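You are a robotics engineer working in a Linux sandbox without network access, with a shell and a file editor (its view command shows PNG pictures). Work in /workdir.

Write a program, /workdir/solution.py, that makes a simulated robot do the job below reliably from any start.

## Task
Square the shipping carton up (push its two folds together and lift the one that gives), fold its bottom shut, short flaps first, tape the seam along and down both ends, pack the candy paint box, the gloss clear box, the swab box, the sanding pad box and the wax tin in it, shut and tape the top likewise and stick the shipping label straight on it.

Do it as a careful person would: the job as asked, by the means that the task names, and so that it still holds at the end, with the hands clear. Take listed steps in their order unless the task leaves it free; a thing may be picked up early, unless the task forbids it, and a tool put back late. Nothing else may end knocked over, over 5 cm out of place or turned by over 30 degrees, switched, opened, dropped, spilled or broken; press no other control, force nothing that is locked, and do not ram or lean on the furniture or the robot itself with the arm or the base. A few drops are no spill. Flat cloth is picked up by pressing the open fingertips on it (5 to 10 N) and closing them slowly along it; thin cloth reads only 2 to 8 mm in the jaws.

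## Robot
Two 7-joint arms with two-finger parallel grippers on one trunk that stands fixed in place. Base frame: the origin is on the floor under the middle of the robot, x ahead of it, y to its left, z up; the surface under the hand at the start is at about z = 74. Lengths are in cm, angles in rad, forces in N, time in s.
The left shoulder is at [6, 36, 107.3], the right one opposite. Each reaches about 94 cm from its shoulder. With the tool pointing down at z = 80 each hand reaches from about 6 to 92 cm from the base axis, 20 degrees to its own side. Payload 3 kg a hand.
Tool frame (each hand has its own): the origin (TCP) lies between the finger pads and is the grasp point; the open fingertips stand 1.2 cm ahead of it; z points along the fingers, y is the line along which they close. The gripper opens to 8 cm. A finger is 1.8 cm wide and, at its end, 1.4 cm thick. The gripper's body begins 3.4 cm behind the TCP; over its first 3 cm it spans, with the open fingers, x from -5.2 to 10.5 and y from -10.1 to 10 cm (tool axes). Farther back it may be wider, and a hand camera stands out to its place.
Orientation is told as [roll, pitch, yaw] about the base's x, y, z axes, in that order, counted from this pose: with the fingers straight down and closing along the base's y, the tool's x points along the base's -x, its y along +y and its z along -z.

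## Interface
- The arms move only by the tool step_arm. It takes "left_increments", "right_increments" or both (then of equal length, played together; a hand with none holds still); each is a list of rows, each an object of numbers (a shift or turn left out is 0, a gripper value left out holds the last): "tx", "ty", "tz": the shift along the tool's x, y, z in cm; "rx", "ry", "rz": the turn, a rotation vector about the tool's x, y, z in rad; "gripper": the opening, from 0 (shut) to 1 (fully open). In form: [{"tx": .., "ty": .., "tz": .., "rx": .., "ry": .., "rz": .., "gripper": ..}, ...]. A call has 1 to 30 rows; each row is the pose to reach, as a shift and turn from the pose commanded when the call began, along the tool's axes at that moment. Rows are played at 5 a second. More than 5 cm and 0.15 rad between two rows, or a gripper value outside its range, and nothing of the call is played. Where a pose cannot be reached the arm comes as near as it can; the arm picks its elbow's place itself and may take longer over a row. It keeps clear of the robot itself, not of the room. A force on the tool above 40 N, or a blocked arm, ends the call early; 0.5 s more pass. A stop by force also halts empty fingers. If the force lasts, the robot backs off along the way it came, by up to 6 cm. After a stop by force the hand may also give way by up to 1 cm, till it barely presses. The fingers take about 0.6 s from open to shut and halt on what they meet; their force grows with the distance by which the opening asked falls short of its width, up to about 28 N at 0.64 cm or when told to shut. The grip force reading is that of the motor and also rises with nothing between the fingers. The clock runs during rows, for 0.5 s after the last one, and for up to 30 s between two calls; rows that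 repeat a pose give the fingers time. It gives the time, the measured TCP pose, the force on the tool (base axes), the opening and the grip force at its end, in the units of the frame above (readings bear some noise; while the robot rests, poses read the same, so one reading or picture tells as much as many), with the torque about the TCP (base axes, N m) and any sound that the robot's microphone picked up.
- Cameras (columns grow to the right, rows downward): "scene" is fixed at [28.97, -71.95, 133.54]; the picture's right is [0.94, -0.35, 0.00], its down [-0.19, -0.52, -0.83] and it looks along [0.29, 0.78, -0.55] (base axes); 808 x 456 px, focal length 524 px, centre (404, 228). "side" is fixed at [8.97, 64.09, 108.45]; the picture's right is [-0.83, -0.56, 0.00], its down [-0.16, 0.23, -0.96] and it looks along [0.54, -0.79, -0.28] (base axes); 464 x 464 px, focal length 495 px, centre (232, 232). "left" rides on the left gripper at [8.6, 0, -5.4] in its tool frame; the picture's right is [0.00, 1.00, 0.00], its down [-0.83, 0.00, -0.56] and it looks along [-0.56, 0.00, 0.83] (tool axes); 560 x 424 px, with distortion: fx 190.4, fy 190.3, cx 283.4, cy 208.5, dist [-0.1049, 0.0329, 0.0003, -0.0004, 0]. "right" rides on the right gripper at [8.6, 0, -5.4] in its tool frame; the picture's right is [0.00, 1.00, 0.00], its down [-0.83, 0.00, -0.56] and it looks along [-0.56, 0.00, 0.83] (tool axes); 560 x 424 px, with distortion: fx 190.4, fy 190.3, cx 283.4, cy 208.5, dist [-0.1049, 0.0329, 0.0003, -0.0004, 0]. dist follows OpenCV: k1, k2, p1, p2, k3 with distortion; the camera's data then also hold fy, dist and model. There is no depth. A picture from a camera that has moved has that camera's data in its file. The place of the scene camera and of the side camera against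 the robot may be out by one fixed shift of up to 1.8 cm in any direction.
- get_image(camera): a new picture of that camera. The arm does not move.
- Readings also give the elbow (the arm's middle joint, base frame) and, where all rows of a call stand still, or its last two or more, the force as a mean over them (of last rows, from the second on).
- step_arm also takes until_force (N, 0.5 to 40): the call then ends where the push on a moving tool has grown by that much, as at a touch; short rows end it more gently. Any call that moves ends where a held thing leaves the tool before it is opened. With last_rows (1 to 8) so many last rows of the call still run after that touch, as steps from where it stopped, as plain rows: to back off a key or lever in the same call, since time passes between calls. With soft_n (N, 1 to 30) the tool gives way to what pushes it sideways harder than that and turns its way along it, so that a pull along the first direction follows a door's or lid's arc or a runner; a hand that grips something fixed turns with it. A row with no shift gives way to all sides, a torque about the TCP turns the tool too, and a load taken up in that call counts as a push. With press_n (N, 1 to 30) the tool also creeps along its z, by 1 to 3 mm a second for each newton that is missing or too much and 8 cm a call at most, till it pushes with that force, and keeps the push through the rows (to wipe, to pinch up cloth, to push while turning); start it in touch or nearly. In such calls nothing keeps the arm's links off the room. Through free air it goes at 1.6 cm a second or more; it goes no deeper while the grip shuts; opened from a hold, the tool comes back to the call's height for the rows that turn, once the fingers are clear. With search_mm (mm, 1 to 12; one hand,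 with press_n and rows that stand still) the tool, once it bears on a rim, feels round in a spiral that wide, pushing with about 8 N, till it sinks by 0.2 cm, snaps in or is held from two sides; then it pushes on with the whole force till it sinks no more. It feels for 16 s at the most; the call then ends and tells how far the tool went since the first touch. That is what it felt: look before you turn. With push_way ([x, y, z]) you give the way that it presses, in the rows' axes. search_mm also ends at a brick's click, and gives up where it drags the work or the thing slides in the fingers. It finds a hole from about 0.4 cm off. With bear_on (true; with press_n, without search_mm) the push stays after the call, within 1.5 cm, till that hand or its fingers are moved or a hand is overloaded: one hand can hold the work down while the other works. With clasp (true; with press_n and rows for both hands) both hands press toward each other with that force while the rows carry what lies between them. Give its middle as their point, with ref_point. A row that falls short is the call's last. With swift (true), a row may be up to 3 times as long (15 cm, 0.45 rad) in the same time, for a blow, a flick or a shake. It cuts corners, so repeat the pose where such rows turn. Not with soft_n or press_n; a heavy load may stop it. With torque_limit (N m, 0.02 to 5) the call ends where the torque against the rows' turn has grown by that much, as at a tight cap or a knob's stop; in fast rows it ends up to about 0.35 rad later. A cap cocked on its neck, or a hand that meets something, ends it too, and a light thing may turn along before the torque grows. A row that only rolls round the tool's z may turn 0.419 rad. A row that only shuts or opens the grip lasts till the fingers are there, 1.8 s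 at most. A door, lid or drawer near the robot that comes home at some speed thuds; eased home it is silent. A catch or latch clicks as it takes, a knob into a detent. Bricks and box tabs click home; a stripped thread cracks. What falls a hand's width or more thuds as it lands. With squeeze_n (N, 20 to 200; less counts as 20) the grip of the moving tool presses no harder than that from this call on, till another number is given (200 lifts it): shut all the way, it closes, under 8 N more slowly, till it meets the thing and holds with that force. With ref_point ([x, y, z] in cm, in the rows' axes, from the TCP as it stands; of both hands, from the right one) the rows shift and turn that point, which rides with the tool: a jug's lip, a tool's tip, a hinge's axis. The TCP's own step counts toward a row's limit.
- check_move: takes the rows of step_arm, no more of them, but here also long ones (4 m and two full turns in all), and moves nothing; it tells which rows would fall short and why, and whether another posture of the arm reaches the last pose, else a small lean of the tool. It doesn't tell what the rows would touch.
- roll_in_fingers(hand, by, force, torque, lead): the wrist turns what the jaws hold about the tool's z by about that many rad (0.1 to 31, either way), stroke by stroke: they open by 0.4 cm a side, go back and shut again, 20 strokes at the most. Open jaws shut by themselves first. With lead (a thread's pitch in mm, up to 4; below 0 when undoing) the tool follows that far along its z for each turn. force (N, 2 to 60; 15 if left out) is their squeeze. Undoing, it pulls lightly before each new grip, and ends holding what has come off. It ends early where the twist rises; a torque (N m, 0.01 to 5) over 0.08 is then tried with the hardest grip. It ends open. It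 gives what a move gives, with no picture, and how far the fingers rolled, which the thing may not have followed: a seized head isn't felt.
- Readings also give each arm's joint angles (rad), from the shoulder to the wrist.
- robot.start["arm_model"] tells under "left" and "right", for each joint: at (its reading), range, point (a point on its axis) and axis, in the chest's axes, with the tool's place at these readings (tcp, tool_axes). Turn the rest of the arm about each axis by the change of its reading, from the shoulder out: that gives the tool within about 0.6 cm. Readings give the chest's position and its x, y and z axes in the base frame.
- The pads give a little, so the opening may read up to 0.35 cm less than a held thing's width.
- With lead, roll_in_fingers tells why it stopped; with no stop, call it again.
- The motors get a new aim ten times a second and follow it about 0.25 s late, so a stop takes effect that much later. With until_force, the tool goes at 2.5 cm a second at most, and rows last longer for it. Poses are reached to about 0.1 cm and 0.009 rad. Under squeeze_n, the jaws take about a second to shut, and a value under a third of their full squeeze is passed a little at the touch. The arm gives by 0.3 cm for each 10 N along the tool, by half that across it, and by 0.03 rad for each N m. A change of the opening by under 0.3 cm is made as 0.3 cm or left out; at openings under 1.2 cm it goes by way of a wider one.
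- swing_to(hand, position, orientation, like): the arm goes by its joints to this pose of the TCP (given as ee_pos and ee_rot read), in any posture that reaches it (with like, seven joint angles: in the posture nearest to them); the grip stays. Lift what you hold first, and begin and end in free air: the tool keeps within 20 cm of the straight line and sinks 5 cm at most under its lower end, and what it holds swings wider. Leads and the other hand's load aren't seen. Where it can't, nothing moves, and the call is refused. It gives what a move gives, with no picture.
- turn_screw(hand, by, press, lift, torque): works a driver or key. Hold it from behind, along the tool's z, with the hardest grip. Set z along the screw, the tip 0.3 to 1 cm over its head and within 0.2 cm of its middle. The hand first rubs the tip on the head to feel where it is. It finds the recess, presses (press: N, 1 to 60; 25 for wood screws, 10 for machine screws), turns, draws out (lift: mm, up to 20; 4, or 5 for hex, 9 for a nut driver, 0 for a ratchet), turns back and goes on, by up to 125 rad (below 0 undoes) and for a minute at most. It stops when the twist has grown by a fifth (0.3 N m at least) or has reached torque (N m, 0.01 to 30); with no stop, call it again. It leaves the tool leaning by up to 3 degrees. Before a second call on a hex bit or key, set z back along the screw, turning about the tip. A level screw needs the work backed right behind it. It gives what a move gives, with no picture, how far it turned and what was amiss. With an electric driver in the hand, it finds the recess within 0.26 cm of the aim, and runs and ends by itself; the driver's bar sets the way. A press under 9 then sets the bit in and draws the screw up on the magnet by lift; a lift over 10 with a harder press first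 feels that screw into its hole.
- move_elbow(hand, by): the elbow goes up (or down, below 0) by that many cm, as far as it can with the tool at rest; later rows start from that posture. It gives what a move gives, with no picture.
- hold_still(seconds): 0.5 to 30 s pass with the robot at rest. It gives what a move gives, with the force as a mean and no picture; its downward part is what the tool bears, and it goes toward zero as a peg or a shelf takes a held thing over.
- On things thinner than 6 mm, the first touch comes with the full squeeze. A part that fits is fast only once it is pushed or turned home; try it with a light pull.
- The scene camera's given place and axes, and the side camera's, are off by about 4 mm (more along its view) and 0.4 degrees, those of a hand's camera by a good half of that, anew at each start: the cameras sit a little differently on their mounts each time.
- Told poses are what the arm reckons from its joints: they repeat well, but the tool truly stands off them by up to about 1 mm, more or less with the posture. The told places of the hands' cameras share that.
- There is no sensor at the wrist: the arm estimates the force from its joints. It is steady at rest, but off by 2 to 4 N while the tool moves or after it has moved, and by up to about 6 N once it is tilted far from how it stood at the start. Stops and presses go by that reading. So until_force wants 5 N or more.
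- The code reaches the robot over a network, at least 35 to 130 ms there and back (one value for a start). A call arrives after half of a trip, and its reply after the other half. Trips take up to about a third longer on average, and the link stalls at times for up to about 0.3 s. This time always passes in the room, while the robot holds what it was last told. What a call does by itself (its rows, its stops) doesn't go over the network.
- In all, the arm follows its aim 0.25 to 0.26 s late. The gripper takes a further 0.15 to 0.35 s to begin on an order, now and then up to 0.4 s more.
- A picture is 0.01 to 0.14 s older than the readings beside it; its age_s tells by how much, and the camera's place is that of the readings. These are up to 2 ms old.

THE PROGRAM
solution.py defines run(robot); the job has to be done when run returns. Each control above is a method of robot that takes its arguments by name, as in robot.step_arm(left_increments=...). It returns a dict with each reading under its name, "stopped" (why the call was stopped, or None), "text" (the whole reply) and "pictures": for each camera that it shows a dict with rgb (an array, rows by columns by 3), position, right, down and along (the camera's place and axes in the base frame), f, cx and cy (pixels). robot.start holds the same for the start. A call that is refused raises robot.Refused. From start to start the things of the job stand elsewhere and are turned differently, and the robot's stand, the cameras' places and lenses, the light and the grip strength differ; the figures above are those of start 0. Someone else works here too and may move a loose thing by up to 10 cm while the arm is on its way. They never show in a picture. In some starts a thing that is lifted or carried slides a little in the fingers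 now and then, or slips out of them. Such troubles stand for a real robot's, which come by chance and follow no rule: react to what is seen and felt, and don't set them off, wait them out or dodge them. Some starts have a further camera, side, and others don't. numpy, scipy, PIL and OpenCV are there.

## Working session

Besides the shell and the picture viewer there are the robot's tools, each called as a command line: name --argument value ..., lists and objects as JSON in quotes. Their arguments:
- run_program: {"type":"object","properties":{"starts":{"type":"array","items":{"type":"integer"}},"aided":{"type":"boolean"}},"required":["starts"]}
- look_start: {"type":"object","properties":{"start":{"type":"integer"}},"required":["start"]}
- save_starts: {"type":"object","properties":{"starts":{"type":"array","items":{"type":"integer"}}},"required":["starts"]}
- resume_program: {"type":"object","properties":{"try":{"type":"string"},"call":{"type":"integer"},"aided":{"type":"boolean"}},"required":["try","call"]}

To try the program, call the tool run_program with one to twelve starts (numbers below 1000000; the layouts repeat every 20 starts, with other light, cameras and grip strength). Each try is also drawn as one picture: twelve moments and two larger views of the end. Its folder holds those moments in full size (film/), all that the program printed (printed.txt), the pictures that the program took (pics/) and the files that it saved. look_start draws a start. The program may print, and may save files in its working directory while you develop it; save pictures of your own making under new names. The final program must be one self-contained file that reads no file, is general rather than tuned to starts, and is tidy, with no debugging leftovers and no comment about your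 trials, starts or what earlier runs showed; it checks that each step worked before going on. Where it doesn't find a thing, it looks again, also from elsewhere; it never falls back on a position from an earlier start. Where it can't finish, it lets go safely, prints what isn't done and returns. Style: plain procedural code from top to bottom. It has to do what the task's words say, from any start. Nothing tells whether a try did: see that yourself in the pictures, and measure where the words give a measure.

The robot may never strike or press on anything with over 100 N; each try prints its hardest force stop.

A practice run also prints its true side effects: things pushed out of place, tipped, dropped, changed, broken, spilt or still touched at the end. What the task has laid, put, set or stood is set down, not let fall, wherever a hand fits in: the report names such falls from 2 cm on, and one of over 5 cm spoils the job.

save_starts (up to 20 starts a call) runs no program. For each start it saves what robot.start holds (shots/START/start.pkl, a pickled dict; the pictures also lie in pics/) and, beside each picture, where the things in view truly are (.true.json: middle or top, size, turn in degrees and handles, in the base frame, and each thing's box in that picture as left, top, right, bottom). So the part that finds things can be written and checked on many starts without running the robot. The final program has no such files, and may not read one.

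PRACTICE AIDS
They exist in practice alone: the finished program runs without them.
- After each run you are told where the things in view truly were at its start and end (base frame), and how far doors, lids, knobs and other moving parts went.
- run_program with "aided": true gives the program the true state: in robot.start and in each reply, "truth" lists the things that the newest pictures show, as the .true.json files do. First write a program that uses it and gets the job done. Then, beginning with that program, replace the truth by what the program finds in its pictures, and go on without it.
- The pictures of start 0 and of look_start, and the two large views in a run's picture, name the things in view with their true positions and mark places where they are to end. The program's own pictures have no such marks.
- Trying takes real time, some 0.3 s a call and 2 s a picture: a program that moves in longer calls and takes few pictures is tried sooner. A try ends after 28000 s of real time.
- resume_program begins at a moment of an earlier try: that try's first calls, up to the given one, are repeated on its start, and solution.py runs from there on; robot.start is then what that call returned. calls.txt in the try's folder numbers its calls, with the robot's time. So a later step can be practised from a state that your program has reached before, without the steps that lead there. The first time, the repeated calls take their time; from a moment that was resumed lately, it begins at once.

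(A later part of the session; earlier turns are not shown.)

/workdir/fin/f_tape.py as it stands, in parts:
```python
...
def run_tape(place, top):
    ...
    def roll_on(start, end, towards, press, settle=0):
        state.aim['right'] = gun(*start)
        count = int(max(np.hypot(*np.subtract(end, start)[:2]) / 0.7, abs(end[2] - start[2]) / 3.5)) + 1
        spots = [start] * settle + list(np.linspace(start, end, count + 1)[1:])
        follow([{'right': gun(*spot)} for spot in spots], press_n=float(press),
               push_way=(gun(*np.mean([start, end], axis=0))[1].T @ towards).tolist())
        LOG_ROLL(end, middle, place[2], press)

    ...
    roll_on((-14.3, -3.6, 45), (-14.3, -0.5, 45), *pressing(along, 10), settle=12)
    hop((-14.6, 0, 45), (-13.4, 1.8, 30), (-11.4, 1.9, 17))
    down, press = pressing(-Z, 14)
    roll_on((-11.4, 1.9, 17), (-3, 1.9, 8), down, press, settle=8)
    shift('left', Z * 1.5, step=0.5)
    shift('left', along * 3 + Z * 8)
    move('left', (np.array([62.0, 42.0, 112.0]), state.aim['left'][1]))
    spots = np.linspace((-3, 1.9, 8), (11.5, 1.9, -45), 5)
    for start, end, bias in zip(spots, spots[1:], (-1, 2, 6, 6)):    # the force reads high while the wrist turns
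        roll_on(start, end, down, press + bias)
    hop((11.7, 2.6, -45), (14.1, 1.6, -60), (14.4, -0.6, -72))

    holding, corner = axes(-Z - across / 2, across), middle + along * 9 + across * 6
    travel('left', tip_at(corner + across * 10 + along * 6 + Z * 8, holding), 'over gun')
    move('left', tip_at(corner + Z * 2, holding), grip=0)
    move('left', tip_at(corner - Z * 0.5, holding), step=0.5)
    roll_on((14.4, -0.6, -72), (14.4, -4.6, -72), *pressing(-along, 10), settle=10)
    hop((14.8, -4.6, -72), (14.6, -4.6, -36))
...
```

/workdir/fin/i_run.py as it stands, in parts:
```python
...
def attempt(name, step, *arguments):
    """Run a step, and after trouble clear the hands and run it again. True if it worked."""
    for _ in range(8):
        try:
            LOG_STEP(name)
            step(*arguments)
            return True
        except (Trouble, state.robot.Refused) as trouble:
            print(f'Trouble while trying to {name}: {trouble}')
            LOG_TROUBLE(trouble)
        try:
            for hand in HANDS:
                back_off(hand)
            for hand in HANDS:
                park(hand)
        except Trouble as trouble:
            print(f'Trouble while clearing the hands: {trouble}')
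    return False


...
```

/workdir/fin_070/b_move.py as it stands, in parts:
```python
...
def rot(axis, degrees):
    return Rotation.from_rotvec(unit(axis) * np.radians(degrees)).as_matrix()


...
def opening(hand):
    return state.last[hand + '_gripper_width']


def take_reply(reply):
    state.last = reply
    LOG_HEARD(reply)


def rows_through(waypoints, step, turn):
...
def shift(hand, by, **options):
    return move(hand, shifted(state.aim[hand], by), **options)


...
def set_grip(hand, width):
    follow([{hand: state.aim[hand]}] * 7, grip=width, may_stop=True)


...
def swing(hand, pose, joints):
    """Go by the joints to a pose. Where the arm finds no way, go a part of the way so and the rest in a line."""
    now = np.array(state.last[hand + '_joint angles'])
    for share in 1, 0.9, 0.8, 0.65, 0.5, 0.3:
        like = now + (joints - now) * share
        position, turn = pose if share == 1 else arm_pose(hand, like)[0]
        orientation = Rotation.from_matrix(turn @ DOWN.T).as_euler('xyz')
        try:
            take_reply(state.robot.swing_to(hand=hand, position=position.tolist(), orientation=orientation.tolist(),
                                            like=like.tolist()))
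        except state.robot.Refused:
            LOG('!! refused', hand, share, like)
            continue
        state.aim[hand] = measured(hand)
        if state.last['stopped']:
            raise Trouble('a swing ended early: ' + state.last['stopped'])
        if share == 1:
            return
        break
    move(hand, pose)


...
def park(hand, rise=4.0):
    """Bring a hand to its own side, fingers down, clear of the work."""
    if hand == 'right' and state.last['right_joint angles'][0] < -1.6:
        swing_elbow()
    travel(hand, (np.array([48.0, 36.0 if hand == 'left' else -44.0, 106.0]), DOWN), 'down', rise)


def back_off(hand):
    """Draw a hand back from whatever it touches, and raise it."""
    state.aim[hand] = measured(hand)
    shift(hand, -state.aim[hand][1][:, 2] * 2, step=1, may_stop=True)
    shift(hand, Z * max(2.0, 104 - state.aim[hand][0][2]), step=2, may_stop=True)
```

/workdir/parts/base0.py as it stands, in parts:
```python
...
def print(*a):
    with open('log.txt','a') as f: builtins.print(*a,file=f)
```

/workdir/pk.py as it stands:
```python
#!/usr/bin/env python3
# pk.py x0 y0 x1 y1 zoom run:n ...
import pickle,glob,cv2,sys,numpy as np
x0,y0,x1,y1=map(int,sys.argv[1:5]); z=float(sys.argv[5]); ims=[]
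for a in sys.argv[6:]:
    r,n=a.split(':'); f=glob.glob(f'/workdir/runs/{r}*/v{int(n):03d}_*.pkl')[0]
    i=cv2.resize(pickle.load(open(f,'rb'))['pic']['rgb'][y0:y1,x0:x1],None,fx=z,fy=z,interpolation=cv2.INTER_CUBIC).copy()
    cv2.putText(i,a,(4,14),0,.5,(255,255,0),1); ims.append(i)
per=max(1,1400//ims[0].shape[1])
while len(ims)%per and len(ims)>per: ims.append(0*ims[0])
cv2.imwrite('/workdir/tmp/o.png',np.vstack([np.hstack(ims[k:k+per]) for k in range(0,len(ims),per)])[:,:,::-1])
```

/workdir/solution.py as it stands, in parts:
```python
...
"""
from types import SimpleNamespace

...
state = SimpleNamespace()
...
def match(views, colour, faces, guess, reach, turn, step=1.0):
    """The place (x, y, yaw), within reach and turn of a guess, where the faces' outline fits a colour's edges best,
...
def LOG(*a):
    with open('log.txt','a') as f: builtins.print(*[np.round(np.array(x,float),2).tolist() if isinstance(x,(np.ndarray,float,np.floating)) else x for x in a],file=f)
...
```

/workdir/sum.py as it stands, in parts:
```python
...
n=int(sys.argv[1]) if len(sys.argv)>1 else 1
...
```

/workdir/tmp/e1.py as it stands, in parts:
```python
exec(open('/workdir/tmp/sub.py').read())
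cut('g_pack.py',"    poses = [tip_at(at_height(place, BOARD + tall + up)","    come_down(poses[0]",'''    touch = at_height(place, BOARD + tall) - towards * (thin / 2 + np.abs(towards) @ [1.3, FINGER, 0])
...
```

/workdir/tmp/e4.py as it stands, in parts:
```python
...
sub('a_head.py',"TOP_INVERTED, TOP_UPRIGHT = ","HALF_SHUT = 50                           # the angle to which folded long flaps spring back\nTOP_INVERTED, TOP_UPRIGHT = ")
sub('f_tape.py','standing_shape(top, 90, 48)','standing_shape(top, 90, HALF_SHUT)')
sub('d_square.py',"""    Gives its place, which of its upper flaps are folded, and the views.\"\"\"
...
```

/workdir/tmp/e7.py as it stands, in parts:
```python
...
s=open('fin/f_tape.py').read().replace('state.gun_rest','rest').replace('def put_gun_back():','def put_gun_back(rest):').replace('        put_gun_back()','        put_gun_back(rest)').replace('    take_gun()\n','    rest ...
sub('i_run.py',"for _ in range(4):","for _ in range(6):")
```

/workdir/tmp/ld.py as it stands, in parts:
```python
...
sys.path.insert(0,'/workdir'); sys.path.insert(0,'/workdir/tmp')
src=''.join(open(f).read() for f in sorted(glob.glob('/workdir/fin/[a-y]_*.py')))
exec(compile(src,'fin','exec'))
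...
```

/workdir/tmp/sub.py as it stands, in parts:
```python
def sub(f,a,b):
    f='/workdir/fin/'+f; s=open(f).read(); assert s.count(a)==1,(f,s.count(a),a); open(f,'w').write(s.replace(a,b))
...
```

View /workdir/tmp/o.png

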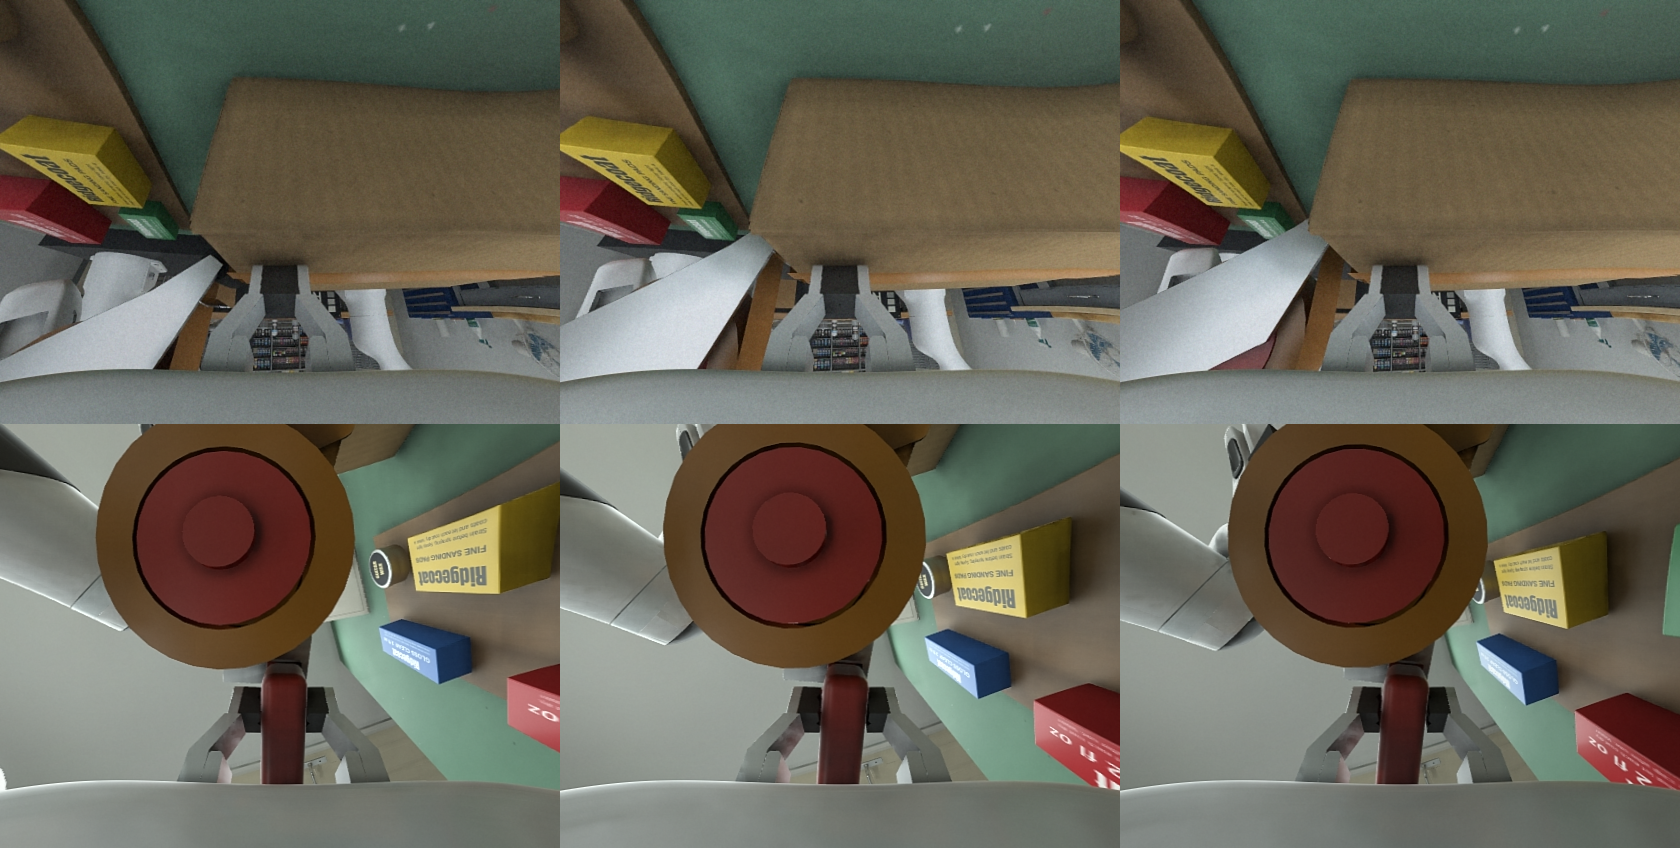

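```bash
cd /workdir; ls runs/077_start13/*tapetop*left.pkl runs/075_start13/*tapetop*left.pkl | xargs -n1 basename | tr '\n' ' '; grep "tape shows" runs/077_start13/log.txt | tail -2; ls runs/087*/*tapetop_right.pkl | tail -1
```

```text
v090_tapetop_left.pkl v092_tapetop_left.pkl v100_tapetop_left.pkl v102_tapetop_left.pkl v104_tapetop_left.pkl v112_tapetop_left.pkl v098_tapetop_left.pkl v100_tapetop_left.pkl v112_tapetop_left.pkl v114_tapetop_left.pkl v116_tapetop_left.pkl v124_tapetop_left.pkl tape shows [0.21, 0.23, 0.23, 0.22, 0.22, 0.24, -0.01, 0.25, 0.24] [0.27, 0.31, 0.36, 0.44, 0.54, 0.6, -0.01, 0.0, 0.38]
tape shows [0.22, 0.23, 0.24, 0.23, 0.22, 0.22, 0.24, 0.27, 0.24] [0.27, 0.31, 0.35, 0.44, 0.54, 0.6, 0.67, 0.68, 0.37]
runs/087_start13/v068_tapetop_right.pkl
```

```bash
cd /workdir; ./pk.py 190 110 390 270 2.3 077_start13:100 077_start13:101 077_start13:112 075_start13:112 075_start13:113 086_start13:106
```

```text
(no output)
```

View /workdir/tmp/o.png

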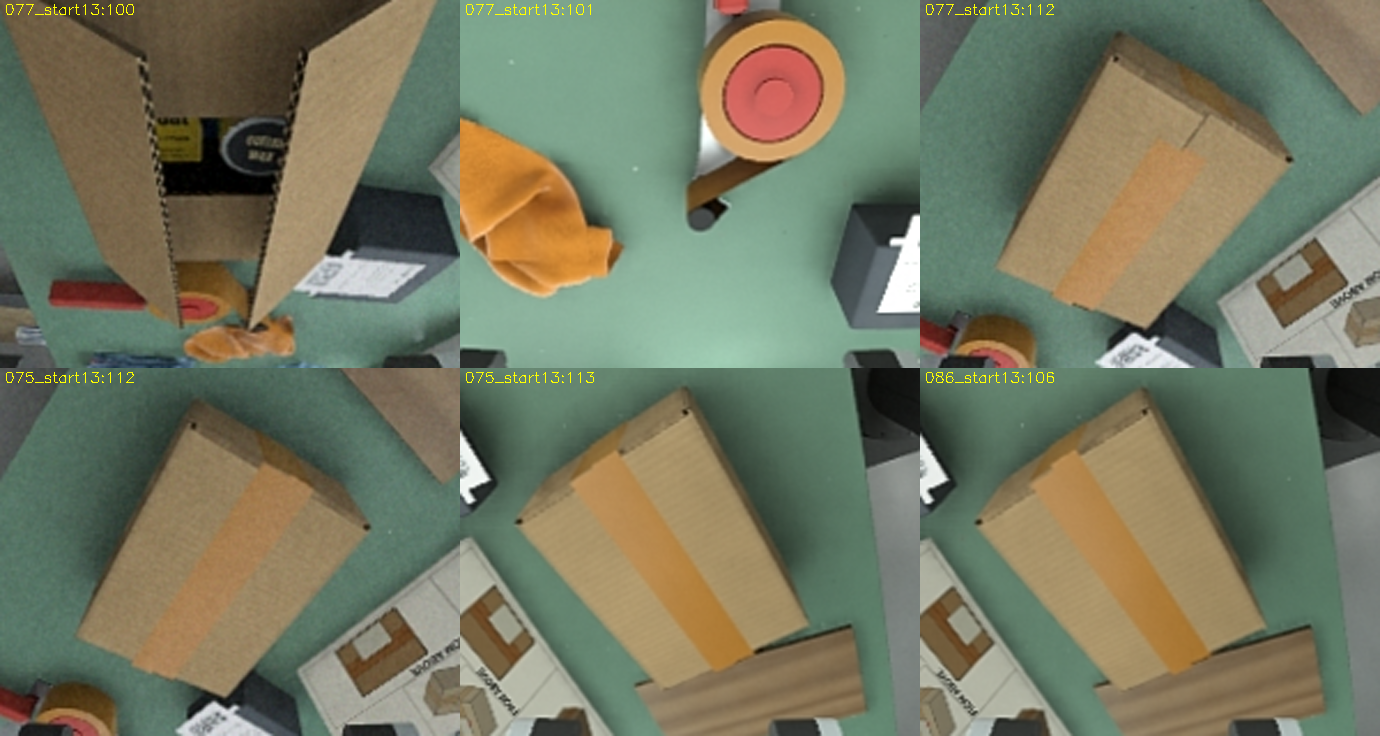

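```bash
cd /workdir; python3 - <<'E'
exec(open('/workdir/tmp/sub.py').read())
sub('b_move.py',"""    shift(hand, Z * max(2.0, 104 - state.aim[hand][0][2]), step=2, may_stop=True)
""","""    shift(hand, Z * max(2.0, 104 - state.aim[hand][0][2]), step=2, may_stop=True)


def let_go(hand):
    \"\"\"Set down on the bench whatever a parked hand still holds.\"\"\"
    if opening(hand) > 1 and state.last[hand + '_gripper_force'] > 8:
        shift(hand, -Z * 30, step=1, until_force=6, may_stop=True)
        set_grip(hand, 8)
        back_off(hand)
""")
sub('i_run.py',"""                park(hand)
        except""","""                park(hand)
                let_go(hand)
        except""")
sub('f_tape.py',"""    for start, end, bias in zip(spots, spots[1:], (-1, 2, 6, 6)):    # the force reads high while the wrist turns
        roll_on(start, end, down, press + bias)""","""    for start, end, more in zip(spots, spots[1:], (-1, 2, 6, 6)):    # harder as the handle leans forward
        roll_on(start, end, down, press + more)""")
E
cat > mkfinal.py <<'E'
#!/usr/bin/env python3
import glob,re,ast,builtins,sys
text=''.join(open(f).read() for f in sorted(glob.glob('/workdir/fin/[a-y]_*.py')))
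text='\n'.join(l for l in text.split('\n') if not re.match(r'\s*(LOG\w*|KEEP)\(',l))
text=text.replace("""def take_reply(reply):
    state.last = reply


""","")
text=re.sub(r'take_reply\((state\.robot\.\w+\(.*?\))\)\n',lambda m:'state.last = '+m.group(1)+'\n',text,flags=re.S)
text=text.replace("\n"+" "*44+"like=like","\n"+" "*46+"like=like")
text=re.sub(r'\n{4,}','\n\n\n',text).rstrip()+'\n'
tree=ast.parse(text)
names={n.id for n in ast.walk(tree) if isinstance(n,ast.Name) and isinstance(n.ctx,ast.Load)}
bound={n.id for n in ast.walk(tree) if isinstance(n,ast.Name) and not isinstance(n.ctx,ast.Load)}|{n.name for n in ast.walk(tree) if isinstance(n,(ast.FunctionDef,ast.ClassDef,ast.ExceptHandler))}|{a.arg for a in ast.walk(tree) if isinstance(a,ast.arg)}|{'np','cv2','Rotation','SimpleNamespace'}
print('undefined',names-bound-set(dir(builtins)),'unused',bound-names-{None})
print('lines',text.count('\n'),'longest',max(map(len,text.split('\n'))))
open(sys.argv[1] if len(sys.argv)>1 else '/workdir/solution.py','w').write(text)
E
chmod +x mkfinal.py; ./mkfinal.py tmp/final.py; grep -n "state.last = " -A1 tmp/final.py; grep -h "^in fingers" runs/0[7-8]*/log.txt | awk '{print $NF}' | sort | tr '\n' ' '; echo; grep -h "^label \[" runs/0[7-8]*/log.txt | awk '{print $NF}' | sort | tr '\n' ' '; ./mk2.sh; cat sum.py
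```

```text
undefined set() unused {'run', '_'}
lines 1501 longest 126
172:        state.last = state.robot.step_arm(**increments, **options)
173-        state.aim.update(part[-1])
--
209:    state.last = state.robot.hold_still(seconds=seconds)
210-
--
253:            state.last = state.robot.swing_to(hand=hand, position=position.tolist(), orientation=orientation.tolist(),
254-                                              like=like.tolist())
0.57 0.59 0.59 0.6 0.6 0.6 0.6 0.6 0.61 0.62 0.62 0.62 0.62 0.63 0.63 0.63 0.64 0.64 0.64 0.64 0.64 0.64 0.65 
0.41 0.48 0.52 0.54 0.54 0.54 0.55 0.55 0.56 0.56 0.57 0.57 0.58 0.58 0.58 0.58 0.59 0.6 0.61 0.61 0.61 0.61 0.61 0.62 0.62 0.62 0.62 #!/usr/bin/env python3
# short digest of the last N runs
import sys,glob,re,os
n=int(sys.argv[1]) if len(sys.argv)>1 else 1
runs=sorted(glob.glob('/workdir/runs/*'),key=lambda d:(int(d.split('/')[-1].split('_')[0]),d))[-n:]
num=lambda s:[float(x) for x in re.findall(r'-?\d+\.?\d*(?:e-?\d+)?',s)]
for d in runs:
    print('==',d.split('/')[-1]); step=''; shown=''
    if not os.path.exists(d+'/log.txt'): print(open(d+'/printed.txt').read()[-900:]); continue
    def P(s):
        global shown
        print((f'[{step}] ' if shown!=step else '  ')+s.strip().replace(', ',',')[:int(os.environ.get('W',170))]); shown=step
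    L=open(d+'/log.txt').read().split('\n')
    for k,l in enumerate(L):
        if l.startswith('## '):
            heard=l.split('call')[-1].strip() if 'call' in l else ''
            if re.sub('snap|rip|[, ]','',heard): P('heard '+heard)
            step=re.sub(r'the ','',l[3:].split(' call')[0])
            if l.startswith('## end'): print('  '+l)
        elif l.startswith('EXC'): P('EXC '+' < '.join(x.split(':')[0].strip() for x in l[4:].split(' < '))+' '+l[l.find('Trouble(',l.rfind(' < ')):][-110:] if 'Trouble' in l else l[-200:])
        elif l.startswith('!! refused'):
            if ' 1 [' not in l and ' 0.9 [' not in l: P(l)
        elif l.startswith('!!'):
            if 'row 18 (right' not in l: P(l.split('; the commanded')[0].replace('the force on the tool changed by as much as was asked','touch'))
        elif re.match(r' v\d+ .* q ',l):
            q=sorted(num(l.split(' q ')[1].split('err')[0].split('[')[0].replace('.','0.').replace('00.','0.')),reverse=True)
            e=num(l.split('err')[1].split(']')[0]) if 'err' in l else [0,0,0]
            lim=.33 if 'carton' in l else .45
            if q[0]<lim or max(abs(e[0]),abs(e[1]))>(1.3 if 'carton' in l else .95) or abs(e[2])>2.2: P(l)
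        elif l.startswith('hub'):
            v=num(l)
            if len(v)<7 or max(map(abs,v[-3:]))>.9 or v[2]<.6: P(l)
        elif l.startswith(' roll'):
            v=num(l.split(' q')[0].split(']')[-2]); m=float(l.split(':')[-1])
            if (len(v)==3 and max(map(abs,v))>.95) or m<.1: P(l)
        elif l.startswith(' hover') or l.startswith(' match'):
            v=num(l)
            if 'white' in l:
                if v[-1]>.25: P(l)
            elif max(abs(v[0]),abs(v[1]))>(1 if 'hover' in l else .4) or v[-1]<.33: P(l)
        elif l.startswith('tape shows'):
            v=num(l); m=min([max(a,b) for a,b in zip(v[:7],v[9:16])]+[v[7],v[17]])
            if 'tape' in step and m<.2: P(l)
        elif l.startswith('set '):
            if abs(num(l)[2])>.5: P(l)
        elif l.startswith('in fingers'):
            v=num(l)
            if abs(v[0]-5.1)>.6 or abs(v[1])>.5 or abs(v[2])>2 or v[3]<.5: P(l)
        elif l.startswith(' label end'): P(l.split(' L[')[0])
        elif l.startswith('Traceback') or 'Error' in l: P(l)
    pr=[x for x in open(d+'/printed.txt').read().split('\n') if x.strip()]
    print('  >',pr[-1][:100] if pr else '')
```

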